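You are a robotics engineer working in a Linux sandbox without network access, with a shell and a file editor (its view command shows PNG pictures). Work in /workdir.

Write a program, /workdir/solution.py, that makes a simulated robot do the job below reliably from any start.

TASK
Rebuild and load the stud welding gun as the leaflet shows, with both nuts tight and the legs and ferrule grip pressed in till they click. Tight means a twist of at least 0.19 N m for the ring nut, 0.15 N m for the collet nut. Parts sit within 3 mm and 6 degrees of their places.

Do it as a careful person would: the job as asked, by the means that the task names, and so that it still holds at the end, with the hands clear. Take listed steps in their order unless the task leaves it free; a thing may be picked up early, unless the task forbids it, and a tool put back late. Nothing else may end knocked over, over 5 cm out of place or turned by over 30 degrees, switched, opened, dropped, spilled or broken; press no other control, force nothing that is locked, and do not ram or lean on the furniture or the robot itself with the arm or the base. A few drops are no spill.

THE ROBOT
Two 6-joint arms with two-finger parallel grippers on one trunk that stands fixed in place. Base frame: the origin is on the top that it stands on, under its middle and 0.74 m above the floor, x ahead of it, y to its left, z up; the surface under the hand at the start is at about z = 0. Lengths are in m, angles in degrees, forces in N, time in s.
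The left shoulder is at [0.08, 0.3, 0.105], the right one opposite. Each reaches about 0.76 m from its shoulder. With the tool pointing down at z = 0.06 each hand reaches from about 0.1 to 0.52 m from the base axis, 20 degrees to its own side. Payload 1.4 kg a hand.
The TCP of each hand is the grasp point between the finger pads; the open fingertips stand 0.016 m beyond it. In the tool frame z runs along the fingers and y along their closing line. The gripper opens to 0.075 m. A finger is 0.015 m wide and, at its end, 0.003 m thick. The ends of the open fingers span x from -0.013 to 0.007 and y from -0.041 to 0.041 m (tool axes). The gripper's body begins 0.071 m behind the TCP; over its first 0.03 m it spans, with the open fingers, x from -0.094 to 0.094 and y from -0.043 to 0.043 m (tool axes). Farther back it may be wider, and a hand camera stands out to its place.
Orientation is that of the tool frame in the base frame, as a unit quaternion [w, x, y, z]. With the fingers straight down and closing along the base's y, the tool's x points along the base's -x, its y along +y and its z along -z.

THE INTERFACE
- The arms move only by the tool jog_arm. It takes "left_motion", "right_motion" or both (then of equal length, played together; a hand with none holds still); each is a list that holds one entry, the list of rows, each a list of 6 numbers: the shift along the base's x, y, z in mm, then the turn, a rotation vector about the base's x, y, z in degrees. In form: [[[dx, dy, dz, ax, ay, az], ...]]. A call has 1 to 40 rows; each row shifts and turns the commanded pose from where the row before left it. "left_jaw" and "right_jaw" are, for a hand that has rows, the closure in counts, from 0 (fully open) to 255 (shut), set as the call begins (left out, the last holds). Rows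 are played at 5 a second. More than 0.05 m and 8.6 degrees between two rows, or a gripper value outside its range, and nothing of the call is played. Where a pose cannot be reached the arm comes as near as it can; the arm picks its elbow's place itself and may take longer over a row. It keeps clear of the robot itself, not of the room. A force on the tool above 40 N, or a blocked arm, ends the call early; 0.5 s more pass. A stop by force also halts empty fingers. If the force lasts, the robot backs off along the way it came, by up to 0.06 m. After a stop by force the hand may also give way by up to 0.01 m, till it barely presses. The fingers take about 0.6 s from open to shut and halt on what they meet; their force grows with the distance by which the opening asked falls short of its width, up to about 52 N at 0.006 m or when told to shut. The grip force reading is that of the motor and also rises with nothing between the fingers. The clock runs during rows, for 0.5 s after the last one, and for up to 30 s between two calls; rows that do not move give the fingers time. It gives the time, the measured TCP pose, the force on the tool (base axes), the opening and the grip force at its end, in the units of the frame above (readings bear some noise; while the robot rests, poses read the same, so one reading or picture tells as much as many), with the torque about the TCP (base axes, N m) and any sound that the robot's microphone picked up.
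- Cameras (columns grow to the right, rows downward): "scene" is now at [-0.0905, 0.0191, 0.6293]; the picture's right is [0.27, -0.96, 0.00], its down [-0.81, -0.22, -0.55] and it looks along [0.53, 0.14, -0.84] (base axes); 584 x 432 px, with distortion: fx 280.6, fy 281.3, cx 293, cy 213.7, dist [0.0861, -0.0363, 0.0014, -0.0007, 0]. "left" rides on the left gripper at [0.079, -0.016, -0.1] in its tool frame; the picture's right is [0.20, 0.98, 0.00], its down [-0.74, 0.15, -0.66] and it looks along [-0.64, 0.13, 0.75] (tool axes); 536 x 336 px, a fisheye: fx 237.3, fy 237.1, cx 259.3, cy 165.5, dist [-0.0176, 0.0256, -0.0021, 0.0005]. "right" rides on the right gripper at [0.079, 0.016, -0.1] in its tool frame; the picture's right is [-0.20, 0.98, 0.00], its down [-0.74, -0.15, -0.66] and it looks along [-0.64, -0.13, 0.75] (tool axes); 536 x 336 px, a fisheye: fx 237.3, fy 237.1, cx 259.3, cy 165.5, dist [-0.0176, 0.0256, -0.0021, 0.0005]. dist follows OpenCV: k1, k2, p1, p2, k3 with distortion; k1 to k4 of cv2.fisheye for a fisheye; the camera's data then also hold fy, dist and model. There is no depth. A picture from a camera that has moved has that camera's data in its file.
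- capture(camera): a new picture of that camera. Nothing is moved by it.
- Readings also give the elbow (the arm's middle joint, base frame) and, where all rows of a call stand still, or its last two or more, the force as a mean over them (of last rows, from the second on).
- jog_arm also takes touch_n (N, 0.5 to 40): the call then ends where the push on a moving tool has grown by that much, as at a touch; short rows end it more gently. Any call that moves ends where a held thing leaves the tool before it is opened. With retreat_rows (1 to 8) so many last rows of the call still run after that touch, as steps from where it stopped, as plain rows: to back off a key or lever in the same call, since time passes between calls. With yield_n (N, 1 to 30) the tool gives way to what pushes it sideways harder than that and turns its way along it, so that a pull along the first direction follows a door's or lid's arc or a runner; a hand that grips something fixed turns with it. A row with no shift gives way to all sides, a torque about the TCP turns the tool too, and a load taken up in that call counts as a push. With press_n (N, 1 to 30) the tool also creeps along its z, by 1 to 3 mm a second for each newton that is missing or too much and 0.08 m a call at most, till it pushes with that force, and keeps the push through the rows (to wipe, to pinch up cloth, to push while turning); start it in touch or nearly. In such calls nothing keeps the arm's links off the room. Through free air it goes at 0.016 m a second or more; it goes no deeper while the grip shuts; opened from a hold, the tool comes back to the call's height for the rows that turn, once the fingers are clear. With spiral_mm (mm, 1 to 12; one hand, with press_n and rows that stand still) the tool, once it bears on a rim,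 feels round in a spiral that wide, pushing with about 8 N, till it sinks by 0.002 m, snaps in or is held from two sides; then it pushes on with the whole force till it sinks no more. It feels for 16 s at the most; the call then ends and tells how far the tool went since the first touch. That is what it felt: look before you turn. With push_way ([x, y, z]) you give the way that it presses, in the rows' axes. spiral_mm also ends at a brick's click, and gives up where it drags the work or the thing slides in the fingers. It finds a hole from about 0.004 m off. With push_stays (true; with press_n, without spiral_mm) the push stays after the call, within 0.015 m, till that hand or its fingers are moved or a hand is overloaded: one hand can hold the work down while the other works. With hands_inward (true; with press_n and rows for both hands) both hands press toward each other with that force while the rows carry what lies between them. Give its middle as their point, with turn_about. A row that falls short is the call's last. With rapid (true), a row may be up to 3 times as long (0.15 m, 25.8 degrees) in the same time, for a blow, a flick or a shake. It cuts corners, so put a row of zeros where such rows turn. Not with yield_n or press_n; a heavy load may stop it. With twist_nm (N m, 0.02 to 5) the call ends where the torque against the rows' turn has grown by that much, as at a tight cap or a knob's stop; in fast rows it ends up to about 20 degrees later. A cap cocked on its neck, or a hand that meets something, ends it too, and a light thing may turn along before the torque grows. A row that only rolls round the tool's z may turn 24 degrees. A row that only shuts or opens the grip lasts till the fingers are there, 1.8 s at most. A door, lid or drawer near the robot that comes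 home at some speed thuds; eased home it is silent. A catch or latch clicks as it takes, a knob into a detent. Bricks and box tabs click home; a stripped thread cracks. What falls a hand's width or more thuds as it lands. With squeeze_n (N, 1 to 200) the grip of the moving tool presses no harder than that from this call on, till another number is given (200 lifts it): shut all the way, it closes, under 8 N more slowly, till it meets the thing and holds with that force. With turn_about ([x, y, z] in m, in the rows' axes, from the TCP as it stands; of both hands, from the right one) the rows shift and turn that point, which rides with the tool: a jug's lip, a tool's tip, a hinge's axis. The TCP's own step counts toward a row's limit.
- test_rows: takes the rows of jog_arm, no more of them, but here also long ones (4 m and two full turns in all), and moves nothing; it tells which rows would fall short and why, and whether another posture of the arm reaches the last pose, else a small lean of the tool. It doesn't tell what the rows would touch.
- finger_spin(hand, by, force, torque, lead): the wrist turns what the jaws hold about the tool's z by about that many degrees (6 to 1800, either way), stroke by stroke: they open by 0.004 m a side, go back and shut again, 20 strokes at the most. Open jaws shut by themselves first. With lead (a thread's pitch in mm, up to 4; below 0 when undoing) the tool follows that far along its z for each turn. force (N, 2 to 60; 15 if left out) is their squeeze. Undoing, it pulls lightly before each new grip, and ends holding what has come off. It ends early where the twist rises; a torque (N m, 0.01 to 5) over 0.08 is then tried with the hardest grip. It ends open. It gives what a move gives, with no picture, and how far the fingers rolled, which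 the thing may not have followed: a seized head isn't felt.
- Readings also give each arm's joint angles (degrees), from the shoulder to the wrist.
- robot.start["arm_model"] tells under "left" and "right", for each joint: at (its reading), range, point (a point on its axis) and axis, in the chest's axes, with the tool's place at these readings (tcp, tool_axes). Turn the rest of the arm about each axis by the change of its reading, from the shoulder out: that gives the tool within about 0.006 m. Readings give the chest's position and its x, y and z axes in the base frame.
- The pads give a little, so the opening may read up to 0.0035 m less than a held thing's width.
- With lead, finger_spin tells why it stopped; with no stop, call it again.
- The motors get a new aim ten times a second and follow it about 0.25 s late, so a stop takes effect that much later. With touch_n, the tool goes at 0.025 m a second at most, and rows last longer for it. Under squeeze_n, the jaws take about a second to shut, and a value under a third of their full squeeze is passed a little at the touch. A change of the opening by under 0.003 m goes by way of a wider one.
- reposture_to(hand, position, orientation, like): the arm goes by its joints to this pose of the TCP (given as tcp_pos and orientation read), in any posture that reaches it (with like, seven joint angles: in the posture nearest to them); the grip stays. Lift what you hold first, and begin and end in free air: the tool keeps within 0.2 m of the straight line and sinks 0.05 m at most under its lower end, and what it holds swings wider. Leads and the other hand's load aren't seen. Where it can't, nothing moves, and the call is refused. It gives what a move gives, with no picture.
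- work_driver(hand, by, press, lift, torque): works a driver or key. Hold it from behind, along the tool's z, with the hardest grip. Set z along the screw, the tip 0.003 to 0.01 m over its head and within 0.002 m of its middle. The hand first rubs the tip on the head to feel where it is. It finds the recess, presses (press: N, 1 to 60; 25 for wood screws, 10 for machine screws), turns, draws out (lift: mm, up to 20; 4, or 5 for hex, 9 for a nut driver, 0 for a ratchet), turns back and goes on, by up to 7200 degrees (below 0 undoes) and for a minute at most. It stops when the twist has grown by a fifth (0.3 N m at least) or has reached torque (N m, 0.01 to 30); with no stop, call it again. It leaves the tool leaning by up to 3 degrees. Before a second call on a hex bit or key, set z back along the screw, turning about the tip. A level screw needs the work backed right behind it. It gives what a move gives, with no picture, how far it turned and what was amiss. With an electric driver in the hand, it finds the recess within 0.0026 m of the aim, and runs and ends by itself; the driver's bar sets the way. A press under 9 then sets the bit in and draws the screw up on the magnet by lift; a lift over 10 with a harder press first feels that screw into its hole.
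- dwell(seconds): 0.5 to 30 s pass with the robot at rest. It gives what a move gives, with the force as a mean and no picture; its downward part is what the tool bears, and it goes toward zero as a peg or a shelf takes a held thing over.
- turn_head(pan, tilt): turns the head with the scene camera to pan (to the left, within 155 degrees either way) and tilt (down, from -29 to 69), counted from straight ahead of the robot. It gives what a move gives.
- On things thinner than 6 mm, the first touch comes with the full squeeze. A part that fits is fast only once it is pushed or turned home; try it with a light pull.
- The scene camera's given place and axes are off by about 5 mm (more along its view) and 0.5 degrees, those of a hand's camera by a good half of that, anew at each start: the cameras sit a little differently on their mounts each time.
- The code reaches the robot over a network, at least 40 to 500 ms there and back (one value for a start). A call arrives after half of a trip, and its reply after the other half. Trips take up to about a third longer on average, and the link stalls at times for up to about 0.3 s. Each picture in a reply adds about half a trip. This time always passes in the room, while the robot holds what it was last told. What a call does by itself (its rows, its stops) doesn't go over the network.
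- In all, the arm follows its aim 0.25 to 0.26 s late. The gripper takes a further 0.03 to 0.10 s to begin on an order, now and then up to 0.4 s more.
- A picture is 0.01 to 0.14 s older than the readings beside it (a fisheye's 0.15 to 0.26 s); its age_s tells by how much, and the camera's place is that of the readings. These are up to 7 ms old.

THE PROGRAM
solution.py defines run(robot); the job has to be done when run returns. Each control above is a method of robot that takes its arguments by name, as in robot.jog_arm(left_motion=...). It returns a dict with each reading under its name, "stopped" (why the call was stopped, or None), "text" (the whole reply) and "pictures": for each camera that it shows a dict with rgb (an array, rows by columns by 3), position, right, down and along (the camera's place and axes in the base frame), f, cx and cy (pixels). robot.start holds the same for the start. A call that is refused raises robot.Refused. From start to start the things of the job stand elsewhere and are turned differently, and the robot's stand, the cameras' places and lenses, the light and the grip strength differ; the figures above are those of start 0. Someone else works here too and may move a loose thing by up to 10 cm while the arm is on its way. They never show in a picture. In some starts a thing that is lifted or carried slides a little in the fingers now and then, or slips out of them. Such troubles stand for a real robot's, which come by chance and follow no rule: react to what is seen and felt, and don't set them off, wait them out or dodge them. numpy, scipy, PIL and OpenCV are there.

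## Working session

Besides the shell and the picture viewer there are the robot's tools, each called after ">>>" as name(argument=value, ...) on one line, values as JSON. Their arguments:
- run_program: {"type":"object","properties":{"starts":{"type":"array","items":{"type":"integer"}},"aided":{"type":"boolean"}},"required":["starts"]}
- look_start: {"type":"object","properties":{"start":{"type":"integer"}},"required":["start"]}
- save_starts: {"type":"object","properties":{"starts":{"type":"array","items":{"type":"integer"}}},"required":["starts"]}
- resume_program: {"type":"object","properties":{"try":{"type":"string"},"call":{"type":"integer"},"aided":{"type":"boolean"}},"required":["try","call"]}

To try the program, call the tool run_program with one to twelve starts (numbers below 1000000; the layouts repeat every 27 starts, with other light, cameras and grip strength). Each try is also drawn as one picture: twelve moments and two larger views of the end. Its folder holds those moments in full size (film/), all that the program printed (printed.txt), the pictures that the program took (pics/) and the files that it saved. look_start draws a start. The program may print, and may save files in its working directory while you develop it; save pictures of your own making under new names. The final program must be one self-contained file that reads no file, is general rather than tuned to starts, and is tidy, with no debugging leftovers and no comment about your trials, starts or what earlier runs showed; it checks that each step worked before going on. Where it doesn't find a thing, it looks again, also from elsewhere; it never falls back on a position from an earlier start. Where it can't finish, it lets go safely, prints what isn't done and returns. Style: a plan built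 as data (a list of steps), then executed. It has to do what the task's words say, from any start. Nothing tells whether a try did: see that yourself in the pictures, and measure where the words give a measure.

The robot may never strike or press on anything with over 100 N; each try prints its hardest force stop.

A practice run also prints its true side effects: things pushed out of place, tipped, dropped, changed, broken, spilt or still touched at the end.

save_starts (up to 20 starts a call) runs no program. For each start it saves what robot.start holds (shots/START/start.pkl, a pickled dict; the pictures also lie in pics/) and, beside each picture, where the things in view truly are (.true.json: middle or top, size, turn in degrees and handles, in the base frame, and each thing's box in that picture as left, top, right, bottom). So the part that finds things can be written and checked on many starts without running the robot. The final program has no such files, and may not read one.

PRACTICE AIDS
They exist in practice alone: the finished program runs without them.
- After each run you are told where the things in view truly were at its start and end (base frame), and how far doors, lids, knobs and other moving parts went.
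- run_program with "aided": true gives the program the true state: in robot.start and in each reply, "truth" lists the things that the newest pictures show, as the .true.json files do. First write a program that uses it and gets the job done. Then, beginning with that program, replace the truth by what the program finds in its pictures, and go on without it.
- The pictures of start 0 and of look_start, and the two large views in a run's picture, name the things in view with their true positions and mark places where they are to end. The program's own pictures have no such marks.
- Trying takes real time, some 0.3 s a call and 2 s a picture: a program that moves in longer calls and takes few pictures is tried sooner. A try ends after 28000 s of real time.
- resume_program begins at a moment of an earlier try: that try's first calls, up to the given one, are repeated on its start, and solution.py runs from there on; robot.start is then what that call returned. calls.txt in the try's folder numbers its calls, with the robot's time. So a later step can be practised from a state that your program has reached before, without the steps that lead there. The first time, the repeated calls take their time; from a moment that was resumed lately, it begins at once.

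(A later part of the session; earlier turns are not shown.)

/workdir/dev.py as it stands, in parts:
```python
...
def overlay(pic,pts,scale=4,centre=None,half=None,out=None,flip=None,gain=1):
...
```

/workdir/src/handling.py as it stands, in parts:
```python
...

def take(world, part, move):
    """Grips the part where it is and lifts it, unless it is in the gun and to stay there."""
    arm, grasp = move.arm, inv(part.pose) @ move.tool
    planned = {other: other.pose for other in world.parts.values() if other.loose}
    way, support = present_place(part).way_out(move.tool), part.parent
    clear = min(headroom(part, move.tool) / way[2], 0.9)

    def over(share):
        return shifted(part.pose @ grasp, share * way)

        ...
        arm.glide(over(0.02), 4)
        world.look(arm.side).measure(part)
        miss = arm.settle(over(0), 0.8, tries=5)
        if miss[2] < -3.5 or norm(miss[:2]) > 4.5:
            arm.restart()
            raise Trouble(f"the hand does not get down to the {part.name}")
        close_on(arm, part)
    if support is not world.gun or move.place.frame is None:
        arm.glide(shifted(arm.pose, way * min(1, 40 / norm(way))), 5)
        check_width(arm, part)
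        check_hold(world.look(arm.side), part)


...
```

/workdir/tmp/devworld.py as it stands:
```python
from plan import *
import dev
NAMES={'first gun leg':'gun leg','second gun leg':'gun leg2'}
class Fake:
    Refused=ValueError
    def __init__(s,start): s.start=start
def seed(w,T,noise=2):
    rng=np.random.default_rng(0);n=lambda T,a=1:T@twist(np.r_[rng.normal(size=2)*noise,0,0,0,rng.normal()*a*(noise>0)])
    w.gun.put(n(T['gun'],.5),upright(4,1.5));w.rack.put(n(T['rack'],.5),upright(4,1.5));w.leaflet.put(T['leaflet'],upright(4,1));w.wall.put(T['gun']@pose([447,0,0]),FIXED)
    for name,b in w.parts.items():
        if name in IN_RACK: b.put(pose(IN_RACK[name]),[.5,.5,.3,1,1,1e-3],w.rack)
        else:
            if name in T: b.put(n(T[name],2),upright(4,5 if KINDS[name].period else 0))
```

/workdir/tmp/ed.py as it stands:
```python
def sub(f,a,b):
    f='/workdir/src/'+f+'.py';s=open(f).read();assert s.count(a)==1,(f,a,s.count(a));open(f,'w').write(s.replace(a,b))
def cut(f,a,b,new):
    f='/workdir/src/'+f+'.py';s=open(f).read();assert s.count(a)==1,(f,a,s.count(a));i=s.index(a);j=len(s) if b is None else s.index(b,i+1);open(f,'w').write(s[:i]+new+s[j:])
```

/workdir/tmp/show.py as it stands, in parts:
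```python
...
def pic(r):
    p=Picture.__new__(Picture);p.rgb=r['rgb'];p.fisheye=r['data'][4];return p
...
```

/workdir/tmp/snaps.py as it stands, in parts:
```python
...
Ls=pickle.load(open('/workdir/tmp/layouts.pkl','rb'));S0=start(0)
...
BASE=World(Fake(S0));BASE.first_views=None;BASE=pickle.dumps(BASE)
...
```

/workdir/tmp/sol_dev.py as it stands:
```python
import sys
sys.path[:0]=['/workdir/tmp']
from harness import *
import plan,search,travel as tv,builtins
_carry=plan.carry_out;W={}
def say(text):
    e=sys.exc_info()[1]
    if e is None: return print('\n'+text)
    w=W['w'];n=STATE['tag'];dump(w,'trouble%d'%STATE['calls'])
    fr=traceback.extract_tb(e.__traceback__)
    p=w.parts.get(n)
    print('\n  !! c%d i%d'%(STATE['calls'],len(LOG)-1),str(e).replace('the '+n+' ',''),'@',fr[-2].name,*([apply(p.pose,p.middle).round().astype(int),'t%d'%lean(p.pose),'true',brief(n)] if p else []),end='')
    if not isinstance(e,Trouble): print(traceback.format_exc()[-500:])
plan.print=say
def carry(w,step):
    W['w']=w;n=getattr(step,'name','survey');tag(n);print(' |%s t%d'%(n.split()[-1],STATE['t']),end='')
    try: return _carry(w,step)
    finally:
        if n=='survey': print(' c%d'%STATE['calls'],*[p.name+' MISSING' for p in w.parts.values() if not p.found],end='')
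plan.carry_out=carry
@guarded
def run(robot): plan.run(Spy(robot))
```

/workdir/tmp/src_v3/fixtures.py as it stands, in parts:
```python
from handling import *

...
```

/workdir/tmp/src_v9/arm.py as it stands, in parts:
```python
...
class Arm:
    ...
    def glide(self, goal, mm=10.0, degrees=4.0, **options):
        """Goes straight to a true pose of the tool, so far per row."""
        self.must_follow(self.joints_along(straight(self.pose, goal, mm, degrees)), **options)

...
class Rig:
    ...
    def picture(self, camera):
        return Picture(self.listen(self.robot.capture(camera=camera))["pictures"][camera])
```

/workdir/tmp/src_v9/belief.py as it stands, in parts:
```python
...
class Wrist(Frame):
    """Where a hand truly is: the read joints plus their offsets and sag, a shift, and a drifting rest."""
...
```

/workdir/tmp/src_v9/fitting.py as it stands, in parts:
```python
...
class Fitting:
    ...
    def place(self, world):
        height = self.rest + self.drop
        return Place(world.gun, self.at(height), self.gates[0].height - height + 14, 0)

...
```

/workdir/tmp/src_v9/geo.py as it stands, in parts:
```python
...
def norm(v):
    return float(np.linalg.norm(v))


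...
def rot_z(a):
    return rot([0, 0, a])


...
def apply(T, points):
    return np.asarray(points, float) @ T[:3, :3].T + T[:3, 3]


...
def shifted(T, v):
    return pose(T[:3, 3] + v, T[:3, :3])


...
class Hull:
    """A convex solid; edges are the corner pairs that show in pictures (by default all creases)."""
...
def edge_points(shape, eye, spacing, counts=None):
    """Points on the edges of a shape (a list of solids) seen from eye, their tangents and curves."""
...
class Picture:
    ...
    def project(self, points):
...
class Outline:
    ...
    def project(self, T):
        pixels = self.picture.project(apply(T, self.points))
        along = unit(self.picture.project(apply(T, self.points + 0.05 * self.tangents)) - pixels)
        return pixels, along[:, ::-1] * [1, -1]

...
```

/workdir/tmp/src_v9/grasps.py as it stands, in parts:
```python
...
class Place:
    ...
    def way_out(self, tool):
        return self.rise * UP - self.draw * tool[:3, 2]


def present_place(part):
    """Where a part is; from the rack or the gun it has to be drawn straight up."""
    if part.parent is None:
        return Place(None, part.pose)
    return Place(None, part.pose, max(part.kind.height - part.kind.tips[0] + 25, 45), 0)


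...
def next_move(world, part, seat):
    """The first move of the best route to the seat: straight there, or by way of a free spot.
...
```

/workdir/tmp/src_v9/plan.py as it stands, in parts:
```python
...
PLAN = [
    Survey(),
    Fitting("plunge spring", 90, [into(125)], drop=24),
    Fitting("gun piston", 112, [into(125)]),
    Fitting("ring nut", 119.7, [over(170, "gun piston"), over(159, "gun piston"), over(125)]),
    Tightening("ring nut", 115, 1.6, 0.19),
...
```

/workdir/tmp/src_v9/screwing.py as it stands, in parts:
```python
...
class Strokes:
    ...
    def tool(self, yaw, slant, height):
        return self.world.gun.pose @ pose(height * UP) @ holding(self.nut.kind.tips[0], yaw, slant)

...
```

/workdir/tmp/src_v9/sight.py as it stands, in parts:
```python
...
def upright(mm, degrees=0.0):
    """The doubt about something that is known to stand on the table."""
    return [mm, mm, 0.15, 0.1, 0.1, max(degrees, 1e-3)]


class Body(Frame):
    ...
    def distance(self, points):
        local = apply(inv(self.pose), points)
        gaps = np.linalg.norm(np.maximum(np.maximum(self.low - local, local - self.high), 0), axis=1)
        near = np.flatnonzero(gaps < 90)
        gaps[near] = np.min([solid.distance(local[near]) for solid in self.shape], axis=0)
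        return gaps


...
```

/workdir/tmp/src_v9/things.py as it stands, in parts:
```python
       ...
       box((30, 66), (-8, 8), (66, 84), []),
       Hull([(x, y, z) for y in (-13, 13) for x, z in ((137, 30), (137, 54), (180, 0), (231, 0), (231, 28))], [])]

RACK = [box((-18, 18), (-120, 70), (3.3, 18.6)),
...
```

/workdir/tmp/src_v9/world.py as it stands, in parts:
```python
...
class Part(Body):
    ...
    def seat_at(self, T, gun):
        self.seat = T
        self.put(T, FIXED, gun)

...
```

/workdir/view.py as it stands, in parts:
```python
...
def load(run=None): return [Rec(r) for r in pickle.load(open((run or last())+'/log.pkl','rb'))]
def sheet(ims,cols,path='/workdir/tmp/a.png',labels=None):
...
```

```bash
cd /workdir && cat > tmp/q.py <<'EOF'
from ends import *
from show import overlay,sheet,pic,load
L=load('/workdir/runs/052_start376');ims=[];lab=[]
side=[[(137,36),(160,32),(192,8),(196,23),(166,45),(137,50),(137,36)],[(190,0),(231,0),(231,26),(190,26),(190,0)]]
for i in 34,48,51,37,30,38:
    r=L[i];p=picture(r['jpg'],r['data']);T=inv(r['camT'])@r['poses']['gun body'];X=apply(T,np.array([170,0,25.]));hh=75*p.f[0]/norm(X)
    P=[np.concatenate([np.linspace((a[0],0,a[1]),(b[0],0,b[1]),12) for a,b in zip(s,s[1:])]) for s in side]
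    P+=[np.linspace((137,y,43),(165,y,38),12) for y in(-7,7)]+[np.linspace((190,y,13),(231,y,13),12) for y in(-13,13)]
    ims.append(overlay(pic(r),[p.project(apply(T,x)) for x in P],centre=tuple(p.project(X)),half=(hh,hh),out=500,gain=1.5));lab.append(str(i))
sheet(ims,3,'/workdir/tmp/a.png',labels=lab)
EOF
rm -f tmp/a.png; ./py tmp/q.py; ls tmp/a.png
```

```text
tmp/a.png
```

View /workdir/tmp/a.png

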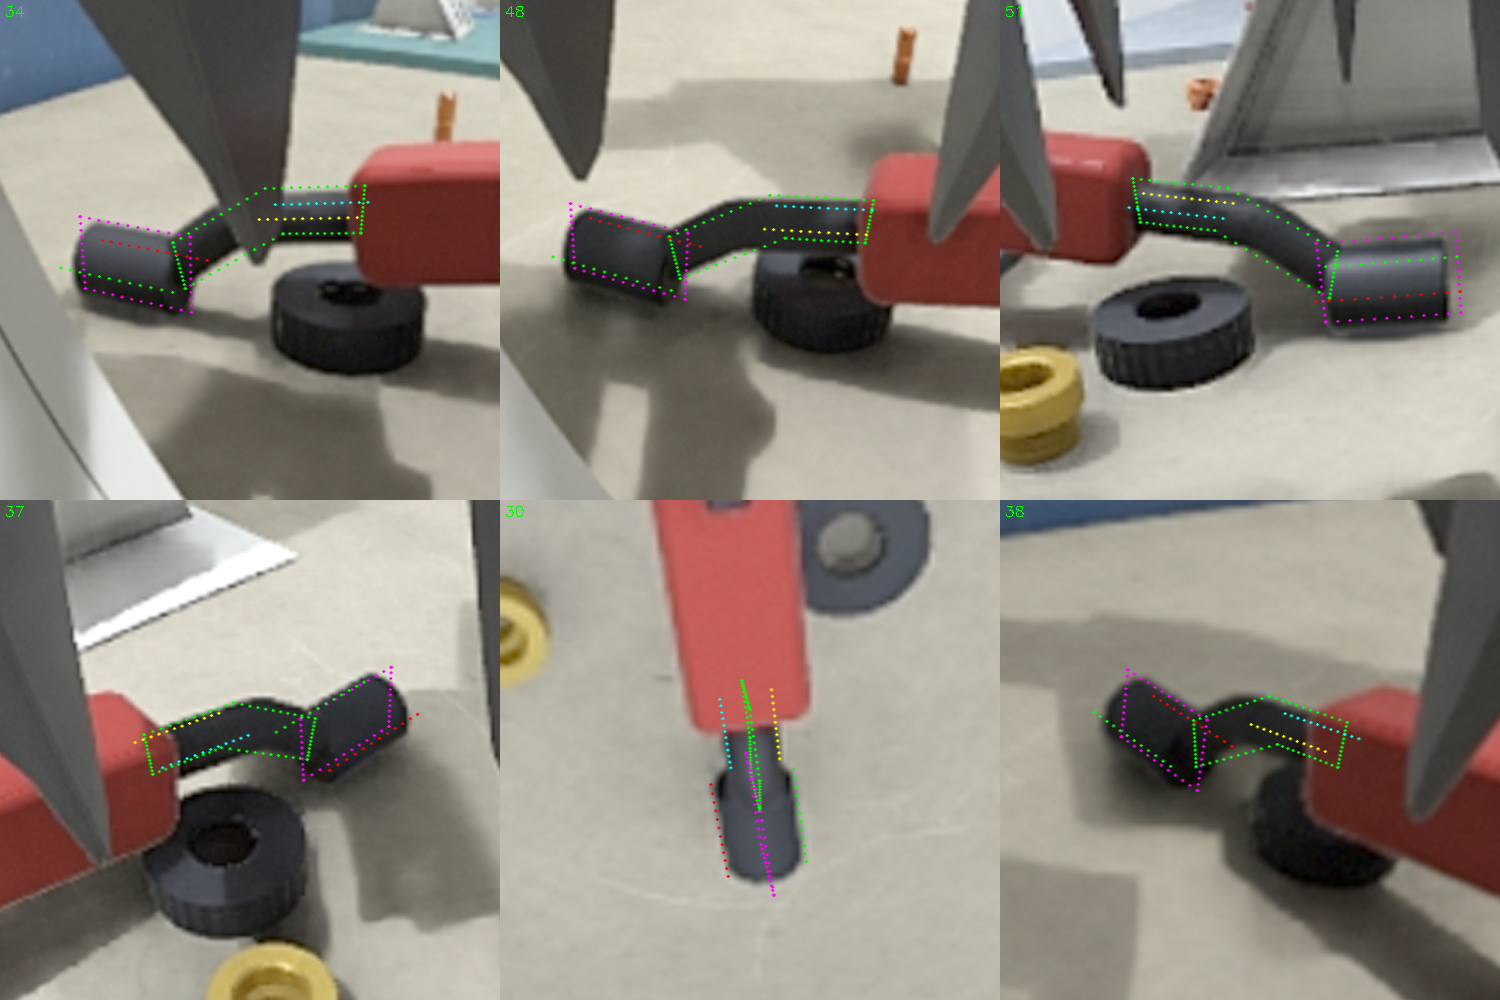

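```bash
cd /workdir && cat > tmp/e.py <<'EOF'
from ed import *
sub('things','''       Hull([(x, y, z) for y in (-13, 13) for x, z in ((137, 30), (137, 54), (180, 0), (231, 0), (231, 28))], [])]
''','''       box((137, 166), (-8, 8), (32, 50), []),
       Hull([(x, y, z) for y in (-8, 8) for x, z in ((158, 32), (166, 47), (190, 7), (198, 25))], []),
       box((188, 231), (-13, 13), (0, 27), [])]
''')
EOF
./py tmp/e.py; grep -n "GUN\b\|GUN\[" src/*.py | head; ls tmp/*.py | tr '\n' ' '; sed -n 1,40p tmp/harness.py | cut -c1-220; cat tmp/snaps.py | cut -c1-220
```

```text
src/things.py:18:GUN = [box((-29, 29), (-60, 60), (89, BLOCK_TOP)),
src/world.py:118:            (("gun body", GUN), ("rack", RACK), ("leaflet", LEAFLET), ("wall", BACK_WALL)))
tmp/alltruth.py tmp/ba1.py tmp/built.py tmp/cmp.py tmp/col0.py tmp/devworld.py tmp/drops.py tmp/dt.py tmp/e.py tmp/e1.py tmp/e2.py tmp/e3.py tmp/e4.py tmp/e5.py tmp/e6.py tmp/ed.py tmp/ends.py tmp/ends2.py tmp/ends3.py tmp/endset.py tmp/err1.py tmp/err2.py tmp/exp.py tmp/f2.py tmp/fallen.py tmp/fing.py tmp/firsts.py tmp/foot.py tmp/fr.py tmp/fr2.py tmp/fshow.py tmp/fshow2.py tmp/fx.py tmp/gun0.py tmp/harness.py tmp/joint.py tmp/joint2.py tmp/joint3.py tmp/joint4.py tmp/jointsum.py tmp/jointsum3.py tmp/kin0.py tmp/leaf.py tmp/mont.py tmp/pairs.py tmp/pip.py tmp/plans.py tmp/q.py tmp/q1.py tmp/q10.py tmp/q11.py tmp/q12.py tmp/q13.py tmp/q14.py tmp/q15.py tmp/q16.py tmp/q17.py tmp/q18.py tmp/q19.py tmp/q2.py tmp/q20.py tmp/q21.py tmp/q3.py tmp/q4.py tmp/q5.py tmp/q6.py tmp/q7.py tmp/q8.py tmp/q9.py tmp/reach.py tmp/sag.py tmp/selfc.py tmp/selfc2.py tmp/show.py tmp/snaps.py tmp/sol_dev.py tmp/sol_dev_keep.py tmp/sol_drop.py tmp/sol_inj.py tmp/sol_inj_now.py tmp/solution_038.py tmp/solution_044.py tmp/sp.py tmp/sp2.py tmp/stops.py tmp/sum.py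 tmp/t.py tmp/t2.py tmp/tcrop.py tmp/tight.py tmp/tight2.py tmp/top.py tmp/zoom.py import sys,pickle,traceback,time,os
sys.path[:0]=['/workdir','/workdir/src','/workdir/tmp']
from devworld import *
import sight
np.set_printoptions(precision=2,suppress=True,linewidth=170)
LOG=[];STATE=dict(calls=0,tag='',truth=None,t=0)
class Spy:
    def __init__(s,robot): s._r=robot;s.Refused=robot.Refused;s.start=robot.start;STATE['truth']=robot.start.get('truth')
    def __getattr__(s,k):
        def f(**kw):
            STATE['calls']+=1;r=getattr(s._r,k)(**kw)
            if r.get('truth'): STATE['truth']=r['truth']
            STATE['t']=r.get('time_s',STATE['t'])
            extra={k:v for k,v in r.items() if not any(x in k for x in ('tcp_pos','orientation','_force','mean force','torque','_width','joint angles','elbow','chest','head pan','time_s','text','pictures','truth','stoppe
            st=(r.get('stopped') or '').replace('; the commanded pose is now the measured one','').replace(' (the readings are from after the stop)','')
            if (extra and list(extra.values()) not in (['snap'],['thud'])) or (st and 'torque grew' not in st): print(' [!',STATE['calls'],st,*[str(v)[-75:-20] or v for v in extra.values()],end=']')
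            return r
        return f
def hook(View):
    _init=View.__init__;_fit=View.fit;_find=View.find
    def init(s,world,name,picture):
        _init(s,world,name,picture)
        s.rec=dict(jpg=cv2.imencode('.png',picture.rgb,[cv2.IMWRITE_PNG_COMPRESSION,1])[1],data=(picture.given,picture.f,picture.c,picture.k,picture.fisheye),cam=name,tag=STATE['tag'],call=STATE['calls'],fits=[],t=STATE[
            joints={k:a.joints for k,a in world.arms.items()},width={k:a.width for k,a in world.arms.items()},view=s);LOG.append(s.rec)
        if len(LOG)>1: freeze(LOG[-2])
        if len(LOG)>8: LOG[-4].pop('view',None)
    def fit(s,shape,predicted,doubt,covers,tint=None):
        f=_fit(s,shape,predicted,doubt,covers,tint)
        if f is not None: s.rec['fits'].append((getattr(s,'who','fingers'),f.trust,f.outline.project(f.pose)[0].astype(np.float32),untwist(inv(predicted)@f.pose),f.pose))
        s.who='fingers';freeze(s.rec,True);return f
    def find(s,body,*a,**k): s.who=body.name;return _find(s,body,*a,**k)
    View.__init__,View.fit,View.find=init,fit,find
def freeze(rec,keep=False):
    v=rec.get('view')
    if v is None: return
    if keep or 'camT' not in rec:
        rec['camT']=v.camera.pose;rec['mount']=v.camera.local;rec['poses']={b.name:b.pose for b in v.world.bodies if b.found};rec['wrists']={k:a.pose for k,a in v.world.arms.items()}
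        rec['parents']={b.name:getattr(b.parent,'side',getattr(b.parent,'name',None)) for b in v.world.bodies if b.found}
hook(sight.View)
MOVES=[]
from dev import *
from devworld import *
Ls=pickle.load(open('/workdir/tmp/layouts.pkl','rb'));S0=start(0)
def picture(png,data):
    g,f,c,k,fe=data;return Picture(dict(right=g[:3,0],down=g[:3,1],along=g[:3,2],position=g[:3,3]/1000,rgb=cv2.imdecode(png,1),f=f[0],fy=f[1],cx=c[0],cy=c[1],dist=k[:5 if not fe else 4],model='fisheye' if fe else None))
BASE=World(Fake(S0));BASE.first_views=None;BASE=pickle.dumps(BASE)
def replay(snap,fresh=False,colours=None):
    c,st,png,data=snap;belief,cams,bodies,arms=pickle.loads(st);w=pickle.loads(BASE);p=picture(png,data);w.table_colours={} if colours is None else colours
    if fresh:
        w.head.local=p.given
        for k,(wr,q,wd) in arms.items(): a=w.arms[k];a.joints=a.wrist.joints=q;a.width=wd
    else:
        w.belief,w.cameras,w.bodies=belief,cams,bodies;w.gun,w.rack,w.leaflet,w.wall=bodies[:4];w.fixtures=bodies[:7];w.parts={b.name:b for b in bodies[7:]};w.head=cams['scene'].parent
        for k,(wr,q,wd) in arms.items(): a=w.arms[k];a.wrist=wr;a.joints=q;a.width=wd
    for b in w.parts.values(): b.kind=KINDS[b.name]
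    return w,View(w,c,p)
def runs(pre='033'): return [(int(d.split('start')[1]),pickle.load(open(d+'/snaps.pkl','rb'))) for d in sorted(glob.glob('/workdir/runs/%s*'%pre))]
def err(b,T): d=untwist(inv(T)@b.pose);return '%s(%.0f,%.0f,%.1f)'%('' if b.found else 'NO',d[0],d[1],d[5])
```

```bash
cd /workdir && cat tmp/tight2.py | cut -c1-260; cat tmp/devworld.py | cut -c1-240
```

```text
from snaps import *
import sys,time
def clearance(w,part,m):
    sp=Space(w,m.arm,m.width,ignore=[part],alone=True);way=present_place(part).way_out(m.tool)
    q=m.arm.wrist.joints_for(np.array([shifted(m.tool,s*way) for s in (0,.5,1)]));g=sp.gaps(q)
    return g[0,0],g[:,1:-2].min(),g[:,-2].min()/8
N=int(sys.argv[1]);only=sys.argv[2].split(',') if sys.argv[2]!='all' else None
ids=[int(a) for a in sys.argv[3:]] or range(27)
for k in ids:
  for d in range(N):
    rng=np.random.default_rng(100*k+d)
    w=pickle.loads(BASE);seed(w,Ls[k],0);out=[];t=time.time()
    for a in w.arms.values(): a.wrist.offsets=rng.normal(size=9)*Wrist.OFFSETS
    for st in PLAN[1:]:
        if isinstance(st,Tightening):
            if only is None:
                try: Strokes(w,w.parts[st.name],st)
                except Trouble: out.append(st.name+' NOTURN')
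            continue
        part=w.parts[st.name]
        if only is None or st.name in only:
          try:
            m=next_move(w,part,st.place(w));c=clearance(w,part,m)
            if only or c[0]<3 or c[1]<4 or m.cost>55: out.append('%s %s c%.0f f%.1f r%.1f j%.0f w%.0f roll%.0f%s'%(st.name.split()[-1],m.arm.side[0],m.cost,*c,m.width-part.kind.width,np.degrees(np.arcsin(m.tool[2,1])),'' if m.place.frame else ' via'))
          except Trouble as e: out.append(st.name+' NONE')
        part.seat_at(st.at(st.rest),w.gun)
    if out: print(k,d,' | '.join(out),flush=True)
from plan import *
import dev
NAMES={'first gun leg':'gun leg','second gun leg':'gun leg2'}
class Fake:
    Refused=ValueError
    def __init__(s,start): s.start=start
def seed(w,T,noise=2):
    rng=np.random.default_rng(0);n=lambda T,a=1:T@twist(np.r_[rng.normal(size=2)*noise,0,0,0,rng.normal()*a*(noise>0)])
    w.gun.put(n(T['gun'],.5),upright(4,1.5));w.rack.put(n(T['rack'],.5),upright(4,1.5));w.leaflet.put(T['leaflet'],upright(4,1));w.wall.put(T['gun']@pose([447,0,0]),FIXED)
    for name,b in w.parts.items():
        if name in IN_RACK: b.put(pose(IN_RACK[name]),[.5,.5,.3,1,1,1e-3],w.rack)
        else:
            if name in T: b.put(n(T[name],2),upright(4,5 if KINDS[name].period else 0))
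```

```bash
cd /workdir && cat > tmp/moved.py <<'EOF'
from snaps import *
import sys,time
# a loose part is moved by 50-100 mm to a place where it touches nothing; can it still be fetched?
for k in range(int(sys.argv[1]),27,2):
  for d in range(3):
    rng=np.random.default_rng(100*k+d)
    w=pickle.loads(BASE);seed(w,Ls[k],0)
    for a in w.arms.values(): a.wrist.offsets=rng.normal(size=9)*Wrist.OFFSETS
    for st in PLAN[1:]:
        if isinstance(st,Tightening): continue
        part=w.parts[st.name]
        if part.loose:
            T=part.pose;pts=np.concatenate([s.corners for s in part.shape])
            for _ in range(50):
                a=rng.uniform(0,360);N=shifted(T,rot_z(a)@(rng.uniform(50,100),0,0))
                gaps={b.name:b.distance(apply(N,pts)).min() for b in w.bodies if b.found and b is not part}
                if min(gaps.values())>4: break
            part.put(N,upright(1,1));near=min(gaps,key=gaps.get)
            try: m=next_move(w,part,st.place(w));r='%.0f'%m.cost
            except Trouble: r='NONE'
            why=''
            if r=='NONE':
                others=[p for p in w.parts.values() if p.loose and p is not part]
                for p in others: p.found=False
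                try: next_move(w,part,st.place(w));why='loose'
                except Trouble: why='fixed'
                for p in others: p.found=True
            print(k,d,st.name.replace(' ','_'),r,why,N[:2,3].round(),near.replace(' ','_'),round(gaps[near]),flush=True)
        part.seat_at(st.at(st.rest),w.gun)
EOF
(timeout 560 ./py tmp/moved.py 0 > tmp/m0.txt 2>&1 &) ; timeout 560 ./py tmp/moved.py 1 > tmp/m1.txt 2>&1; sleep 5; cat tmp/m0.txt tmp/m1.txt | wc -l; grep -h NONE tmp/m0.txt tmp/m1.txt; tail -2 tmp/m1.txt
```

```text
686
2 1 collet_nut NONE fixed [ 99. 223.] mast 165
18 0 ring_nut NONE fixed [432. 109.] gun_body 12
20 0 plunge_spring NONE fixed [399. 103.] gun_body 5
20 0 gun_piston NONE fixed [101. 285.] dust_bellows 122
20 1 plunge_spring NONE fixed [488.  93.] gun_body 4
20 1 ferrule_grip NONE fixed [ 124. -331.] arm_foot 10
20 2 dust_bellows NONE fixed [ 62. 398.] collet_nut 253
22 0 foot_plate NONE fixed [64. 37.] mast 7
3 1 plunge_spring NONE fixed [481. 100.] gun_body 7
3 1 foot_plate NONE fixed [113. 319.] gun_body 197
13 0 plunge_spring NONE fixed [428. 155.] gun_body 10
13 2 plunge_spring NONE fixed [401. 140.] gun_body 7
15 1 gun_piston NONE fixed [ 53. 381.] dust_bellows 131
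21 2 dust_bellows NONE fixed [ 42. 229.] collet_nut 158
25 2 ferrule_grip 17  [475. -16.] gun_body 38
25 2 ceramic_ferrule 23  [ -49. -122.] mast 70
```

```bash
cd /workdir && cat > tmp/e.py <<'EOF'
from ed import *
sub('handling','''def take(world, part, move):
''','''def lift(world, arm, way):
    """Lifts the held part some way, more flatly where the gun overhangs it."""
    points = apply(arm.load.pose, edge_points(arm.load.shape, 1000 * UP, 3)[0])
    ways = [way * (1, 1, share) * min(1, 40 / norm(way)) for share in (1, 0.5, 0.15)]
    way = max(ways, key=lambda way: world.gun.distance(points + way / 2).min().clip(None, 2) * way[:2].any())
    arm.glide(shifted(arm.pose, way), 5)


def take(world, part, move):
''')
sub('handling','''        arm.glide(shifted(arm.pose, way * min(1, 40 / norm(way))), 5)
''','''        lift(world, arm, way)
''')
EOF
./py tmp/e.py; cat > tmp/q2.py <<'EOF'
from snaps import *
import plan,time
np.set_printoptions(precision=1,suppress=True,linewidth=170)
w=pickle.load(open('/workdir/runs/052_start376/trouble116.pkl','rb'));w.tried=[];w.gun.shape=GUN
part=w.parts['ring nut'];step=plan.PLAN[3]
m=next_move(w,part,step.place(w));print(m.cost,m.tool,m.width)
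class A: load=part;pose=m.tool;glide=staticmethod(lambda T,_:print(T[:3,3]-m.tool[:3,3]))
lift(w,A,present_place(part).way_out(m.tool));lift(w,A,50*UP)
for p in w.parts.values():
    if p.found: A.load=p;print(p.name,len(edge_points(p.shape,1000*UP,3)[0]),end=' ');lift(w,A,np.array([10.,0,30]))
EOF
./py tmp/q2.py; cat src/screwing.py src/fixtures.py
```

```text
92.17692745275608 [[  0.   -1.    0.  432.9]
 [ -0.6   0.    0.8  23.9]
 [ -0.8  -0.   -0.6  18.8]
 [  0.    0.    0.    1. ]] 53
[ -0.  -27.1  14.7]
[ 0.  0. 40.]
plunge spring 51 [10.   0.   4.5]
gun piston 131 [10.  0. 30.]
dust bellows 104 [10.  0. 30.]
stud collet 30 [10.  0. 30.]
collet nut 87 [10.  0. 30.]
long weld stud 14 [10.  0. 30.]
first gun leg 26 [10.  0. 30.]
second gun leg 26 [10.  0. 30.]
foot plate 304 [10.  0. 30.]
ferrule grip 126 [10.  0. 30.]
ceramic ferrule 52 [10.  0. 30.]
from fitting import *

# ---------------------------------------------------------------- tightening a nut


@dataclass
class Tightening:
    """A nut is screwed down to rest (mm over the table), till it bears a twist (N m) well above needed."""
    name: str
    rest: float
    pitch: float
    needed: float

    def __str__(self):
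        return f"tightening the {self.name}"

    def do(self, world):
        Strokes(world, world.parts[self.name], self).run()


class Strokes:
    """Turns a nut clockwise about the gun's axis, with a new grip for each stroke."""

    YAWS = np.arange(-270, 271, 6)
    PUSH = 2.5

    def __init__(self, world, nut, tightening):
        self.world, self.nut, self.tightening = world, nut, tightening
        self.arm, self.slant, self.first, self.last = self.widest_stroke()
        self.yaw, self.turned, self.start = (self.first + self.last) / 2 + 18, 0.0, nut.seat[2, 3]

    def widest_stroke(self):
        found = []
        for arm in self.world.arms.values():
            space = Space(self.world, arm, self.nut.kind.width + 10, ignore=[self.nut], alone=True)
            for slant in range(0, 41, 5):
                tools = np.array([self.tool(yaw, slant, self.tightening.rest) for yaw in self.YAWS])
                free = np.isfinite(posture_costs(space, tools, 6, spare=3))
                ends = np.flatnonzero(np.diff(np.concatenate([[0], free, [0]]))).reshape(-1, 2)
                away = norm(arm.pose[:3, 3] - self.nut.position)
                found += [(min(6 * (b - a), 220) - slant - away / 8, arm, slant, self.YAWS[b - 1], self.YAWS[a])
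                          for a, b in ends if b - a > 5]
        if not found:
            raise Trouble(f"no arm has room to turn the {self.nut.name}")
        return max(found, key=lambda stroke: stroke[0])[1:]

    def height(self, turned):
        return max(self.start - turned / 360 * self.tightening.pitch, self.tightening.rest)

    def tool(self, yaw, slant, height):
        return self.world.gun.pose @ pose(height * UP) @ holding(self.nut.kind.tips[0], yaw, slant)

    def arc(self, to, step):
        """Joint angles that swing the hand round the axis from its present yaw."""
        return self.arm.joints_along([self.tool(yaw, self.slant, self.height(self.turned + max(self.yaw - yaw, 0)))
                                      for yaw in between(self.yaw, to, step)])

    def read_yaw(self):
        yaw = bearing(np.cross((inv(self.world.gun.pose) @ self.arm.pose)[:3, 1], UP))
        return self.yaw + wrap(yaw - self.yaw)

    def turn(self, to, step, **options):
        """Turns the gripped nut; tells whether it went without a stop."""
        push = self.arm.give(-self.PUSH * UP, point=self.nut.position)
        done = self.arm.follow(self.arc(to, step), push=push, free=False, **options)
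        before, self.yaw = self.yaw, (self.yaw + to) / 2
        self.yaw = self.read_yaw()
        self.turned += before - self.yaw
        return done

    def grip(self):
        self.world.look(self.arm.side)
        self.arm.settle(self.tool(self.yaw, self.slant, self.height(self.turned)), 1.0)
        self.arm.grip(200)
        check_width(self.arm, self.nut)

    def release(self):
        self.arm.relax()
        self.arm.open_to(self.nut.kind.width + 10)

    def regrip(self):
        self.release()
        self.arm.must_follow(self.arc(self.first, 7.5))
        self.yaw = self.first
        self.grip()

    def wrench(self):
        """Leads the hand by a few degrees at a time, which bounds the twist; tells whether the nut is tight."""
        for nudge in range(14):
            if self.yaw < self.last + 6:
                self.regrip()
            self.turn(self.yaw - 5, 2.5, rest=2)
            twist_read = self.world.rig.reply[self.arm.side + "_ft_torque"][2]
            if twist_read > 2 * self.tightening.needed + 0.05:
                return True
            if nudge > 0 and twist_read < 0.15:
                break
        return False

    def screw(self):
        expected = (self.start - self.tightening.rest) / self.tightening.pitch * 360
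        for _ in range(int((expected + 900) / (self.first - self.last)) + 4):
            if self.yaw < self.last + 12:
                self.regrip()
            if not self.turn(self.last, 6, twist_nm=self.tightening.needed + 0.1) and self.wrench():
                return
        raise Trouble(f"the {self.nut.name} does not get tight")

    def leave(self):
        self.nut.seat_at(pose(self.height(self.turned) * UP), self.world.gun)
        self.release()
        self.arm.glide(backed_off(self.arm, self.arm.pose, 35), 6, free=False)

    def run(self):
        world, arm, nut, tightening = self.world, self.arm, self.nut, self.tightening
        busy = [self.tool(yaw, self.slant, self.start) for yaw in (self.first, self.last, self.yaw)]
        stand_by(world, world.other(arm), busy)
        travel(world, arm, backed_off(arm, busy[-1], 35), nut.kind.width + 10)
        world.look(arm.side)
        with undone_by(self.leave):
            arm.glide(self.tool(self.yaw, self.slant, self.start), 4)
            self.grip()
            self.screw()
        self.leave()
        seat = pose(tightening.rest * UP)
        seated = seen_seated(world, nut, seat)
        nut.seat_at(seat if seated or not nut.found else pose(nut.local[2, 3] * UP), world.gun)
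        if not seated:
            raise Trouble(f"the {nut.name} is not down on its seat")
from travel import *

# ---------------------------------------------------------------- finding the gun, the rack, the leaflet and the wall


def lattice(xs, ys, zs):
    return np.array([(x, y, z) for x in xs for y in ys for z in zs], float)


def on_board(xs, shares):
    """Points in the plane of the leaflet's face, so far from its foot to its top."""
    return np.array([(x, -95 + 150 * share, 4 + 260 * share) for x in xs for share in shares])


# Points of each fixture that show a tint (weight above 0) or must not show it.
GUN_SIGNS = [(lattice((65, 85, 105, 125), (-7, 7), [64]), RED, 1.5),
             (lattice((-18, 18), (-48, -25, 25, 48), [BLOCK_TOP]), SILVER, 1),
             (lattice([-45], (-62, 0, 62), [8]), SILVER, 0.5),
             (lattice([-80], (-60, -20, 20, 60), [0]), BENCH, 0.5)]
RACK_SIGNS = [(lattice((-9, 9), range(-110, 61, 34), [18]), WOOD, 1.5),
              (lattice((-42, 42), range(-110, 61, 56), [0]), BENCH, 1),
              (lattice([0], (-160, 110), [0]), BENCH, 0.3),
              (lattice((-8, 8), (-131, 81), [3]), SILVER, 0.5)]
LEAFLET_SIGNS = [(on_board(range(-190, 191, 38), (0.07, 0.4, 0.93)), PAPER, 0.6),
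                 (on_board(range(-180, 181, 40), (0.15, 0.35, 0.55, 0.75, 0.9)), PRINT, 1),
                 (lattice(range(-190, 191, 38), [-120], [0]), BENCH, 0.7),
                 (on_board((-235, 235), (0.05, 0.15, 0.3)), PAPER, -0.3),
                 (on_board((-245, 245), (0.1, 0.3, 0.5, 0.7, 0.9)), PRINT, -0.3),
                 (on_board(range(-180, 181, 40), [1.13]), PRINT, -0.3)]
WALL_SIGNS = [(lattice([0], range(-900, 901, 60), (15, 80)), BLUE, 1),
              (lattice([-20], range(-900, 901, 60), [0]), BENCH, 0.5),
              (lattice([0], range(-900, 901, 60), [125]), BLUE, -0.5)]


def planar(place):
    return pose((place[0], place[1], 0), rot_z(place[2]))


class Ballot:
    """Lets the colours in a view vote on where a fixture stands."""

    def __init__(self, view, signs):
        self.picture, self.back = view.picture, inv(view.camera.pose)
        free = view.uncovered()
        self.votes = [(points, (self.picture.evidence(tint, 1.2) - 0.4) * free * weight)
                      for points, tint, weight in signs]

    def count(self, places):
        """The votes for places (n, 3), each an x, a y and a yaw."""
        cos, sin, total = np.cos(places[:, 2:] * RAD), np.sin(places[:, 2:] * RAD), 0
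        for points, votes in self.votes:
            x, y, z = points.T
            local = apply(self.back, np.stack([places[:, :1] + cos * x - sin * y, places[:, 1:2] + sin * x + cos * y,
                                               z + 0 * cos], -1))
            pixels = self.picture.project(local)
            total += (self.picture.sample(pixels, votes) * self.picture.shows(pixels) * (local[..., 2] > 0)).mean(1)
        return total

    def favourites(self, places, step, count):
        """The best distinct places near these, which lie about step apart."""
        votes = np.concatenate([self.count(places[i:i + 8000]) for i in range(0, len(places), 8000)])
        places, chosen = places[np.argsort(-votes)[:5000]], []
        while len(places) and len(chosen) < count:
            chosen.append(places[0])
            places = places[np.abs((places - places[0]) / step).max(1) > 2.2]
        chosen = np.array(chosen)
        for share in 0.6, 0.3, 0.15:
            near = chosen[:, None] + lattice(*[(-1, 0, 1)] * 3) * share * step
            chosen = near[np.arange(len(near)), self.count(near.reshape(-1, 3)).reshape(len(near), -1).argmax(1)]
        return chosen[np.argsort(-self.count(chosen))]


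def find_fixture(view, body, signs, places, step, count=8):
    """Puts a fixture at the place that its colours suggest and its edges bear out best."""
    ballot, options = Ballot(view, signs), [(0, (0, 0, 0))]
    for place in ballot.favourites(places, step, count):
        body.put(planar(place), upright(step[0] / 2, step[2] / 2))
        fit = view.find(body)
        if fit is not None:
            T = view.camera.pose @ fit.pose
            place = (*T[:2, 3], bearing(T[:, 0]))
            support = fit.trust * len(fit.outline) / (len(fit.outline) + 60)
            options.append((support + 0.3 * ballot.count(np.array([place]))[0], place))
    worth, place = max(options)
    body.put(planar(place), upright(8, 2))
    body.found = worth > 0.65 and view.measure(body)
    return body.found


def stock_rack(world, view):
    """Finds the end of the rack at which the legs stand, and puts the stud and the legs in their holes."""
    rack, options = world.rack, []
    for T in (rack.pose @ pose((0, -50, 0), rot_z(180)), rack.pose):
        rack.put(T, upright(2, 0.5))
        for name, hole in IN_RACK.items():
            world.parts[name].put(pose(hole), [0.5, 0.5, 0.3, 1, 1, 1e-3], rack)
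        options.append((sum(fit.trust for fit in (view.find(world.parts[name]) for name in IN_RACK) if fit), T))
    rack.put(max(options, key=lambda option: option[0])[1], upright(5, 1))
    if abs(options[0][0] - options[1][0]) < 0.5 or not view.measure(rack):
        for body in (rack, *(world.parts[name] for name in IN_RACK)):
            body.found = False


def find_fixtures(world, view):
    """Looks in a view of the scene camera for the fixtures that are still missing; tells whether all are known."""
    def anywhere(yaws):
        return np.array([(x, y, yaw) for x, y, _ in WORK_AREA for yaw in yaws])

    if not world.gun.found:
        find_fixture(view, world.gun, GUN_SIGNS, anywhere(range(0, 360, 10)), (15, 15, 10))
    if not world.rack.found and find_fixture(view, world.rack, RACK_SIGNS, anywhere(range(0, 180, 6)), (15, 15, 6)):
        stock_rack(world, view)
    if not world.wall.found:
        places = np.array([(far * np.cos(a * RAD), far * np.sin(a * RAD), a)
                           for far in range(300, 1200, 15) for a in range(-120, 120, 2)])
        world.wall.put(planar(Ballot(view, WALL_SIGNS).favourites(places, (15, 15, 2), 4)[0]), FIXED)
    if not world.leaflet.found:
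        facing = bearing(world.wall.pose[:, 0]) - 90
        places = lattice(range(-100, 901, 20), range(-800, 801, 20), facing + np.arange(-36, 37, 6))
        places = places[world.wall.distance(places * [1, 1, 0]) > 80]
        find_fixture(view, world.leaflet, LEAFLET_SIGNS, places, (20, 20, 6), 40)
    return all(fixture.found for fixture in world.fixtures)
```

```bash
cd /workdir && cp tmp/sol_dev.py solution.py
```

```text
(no output)
```

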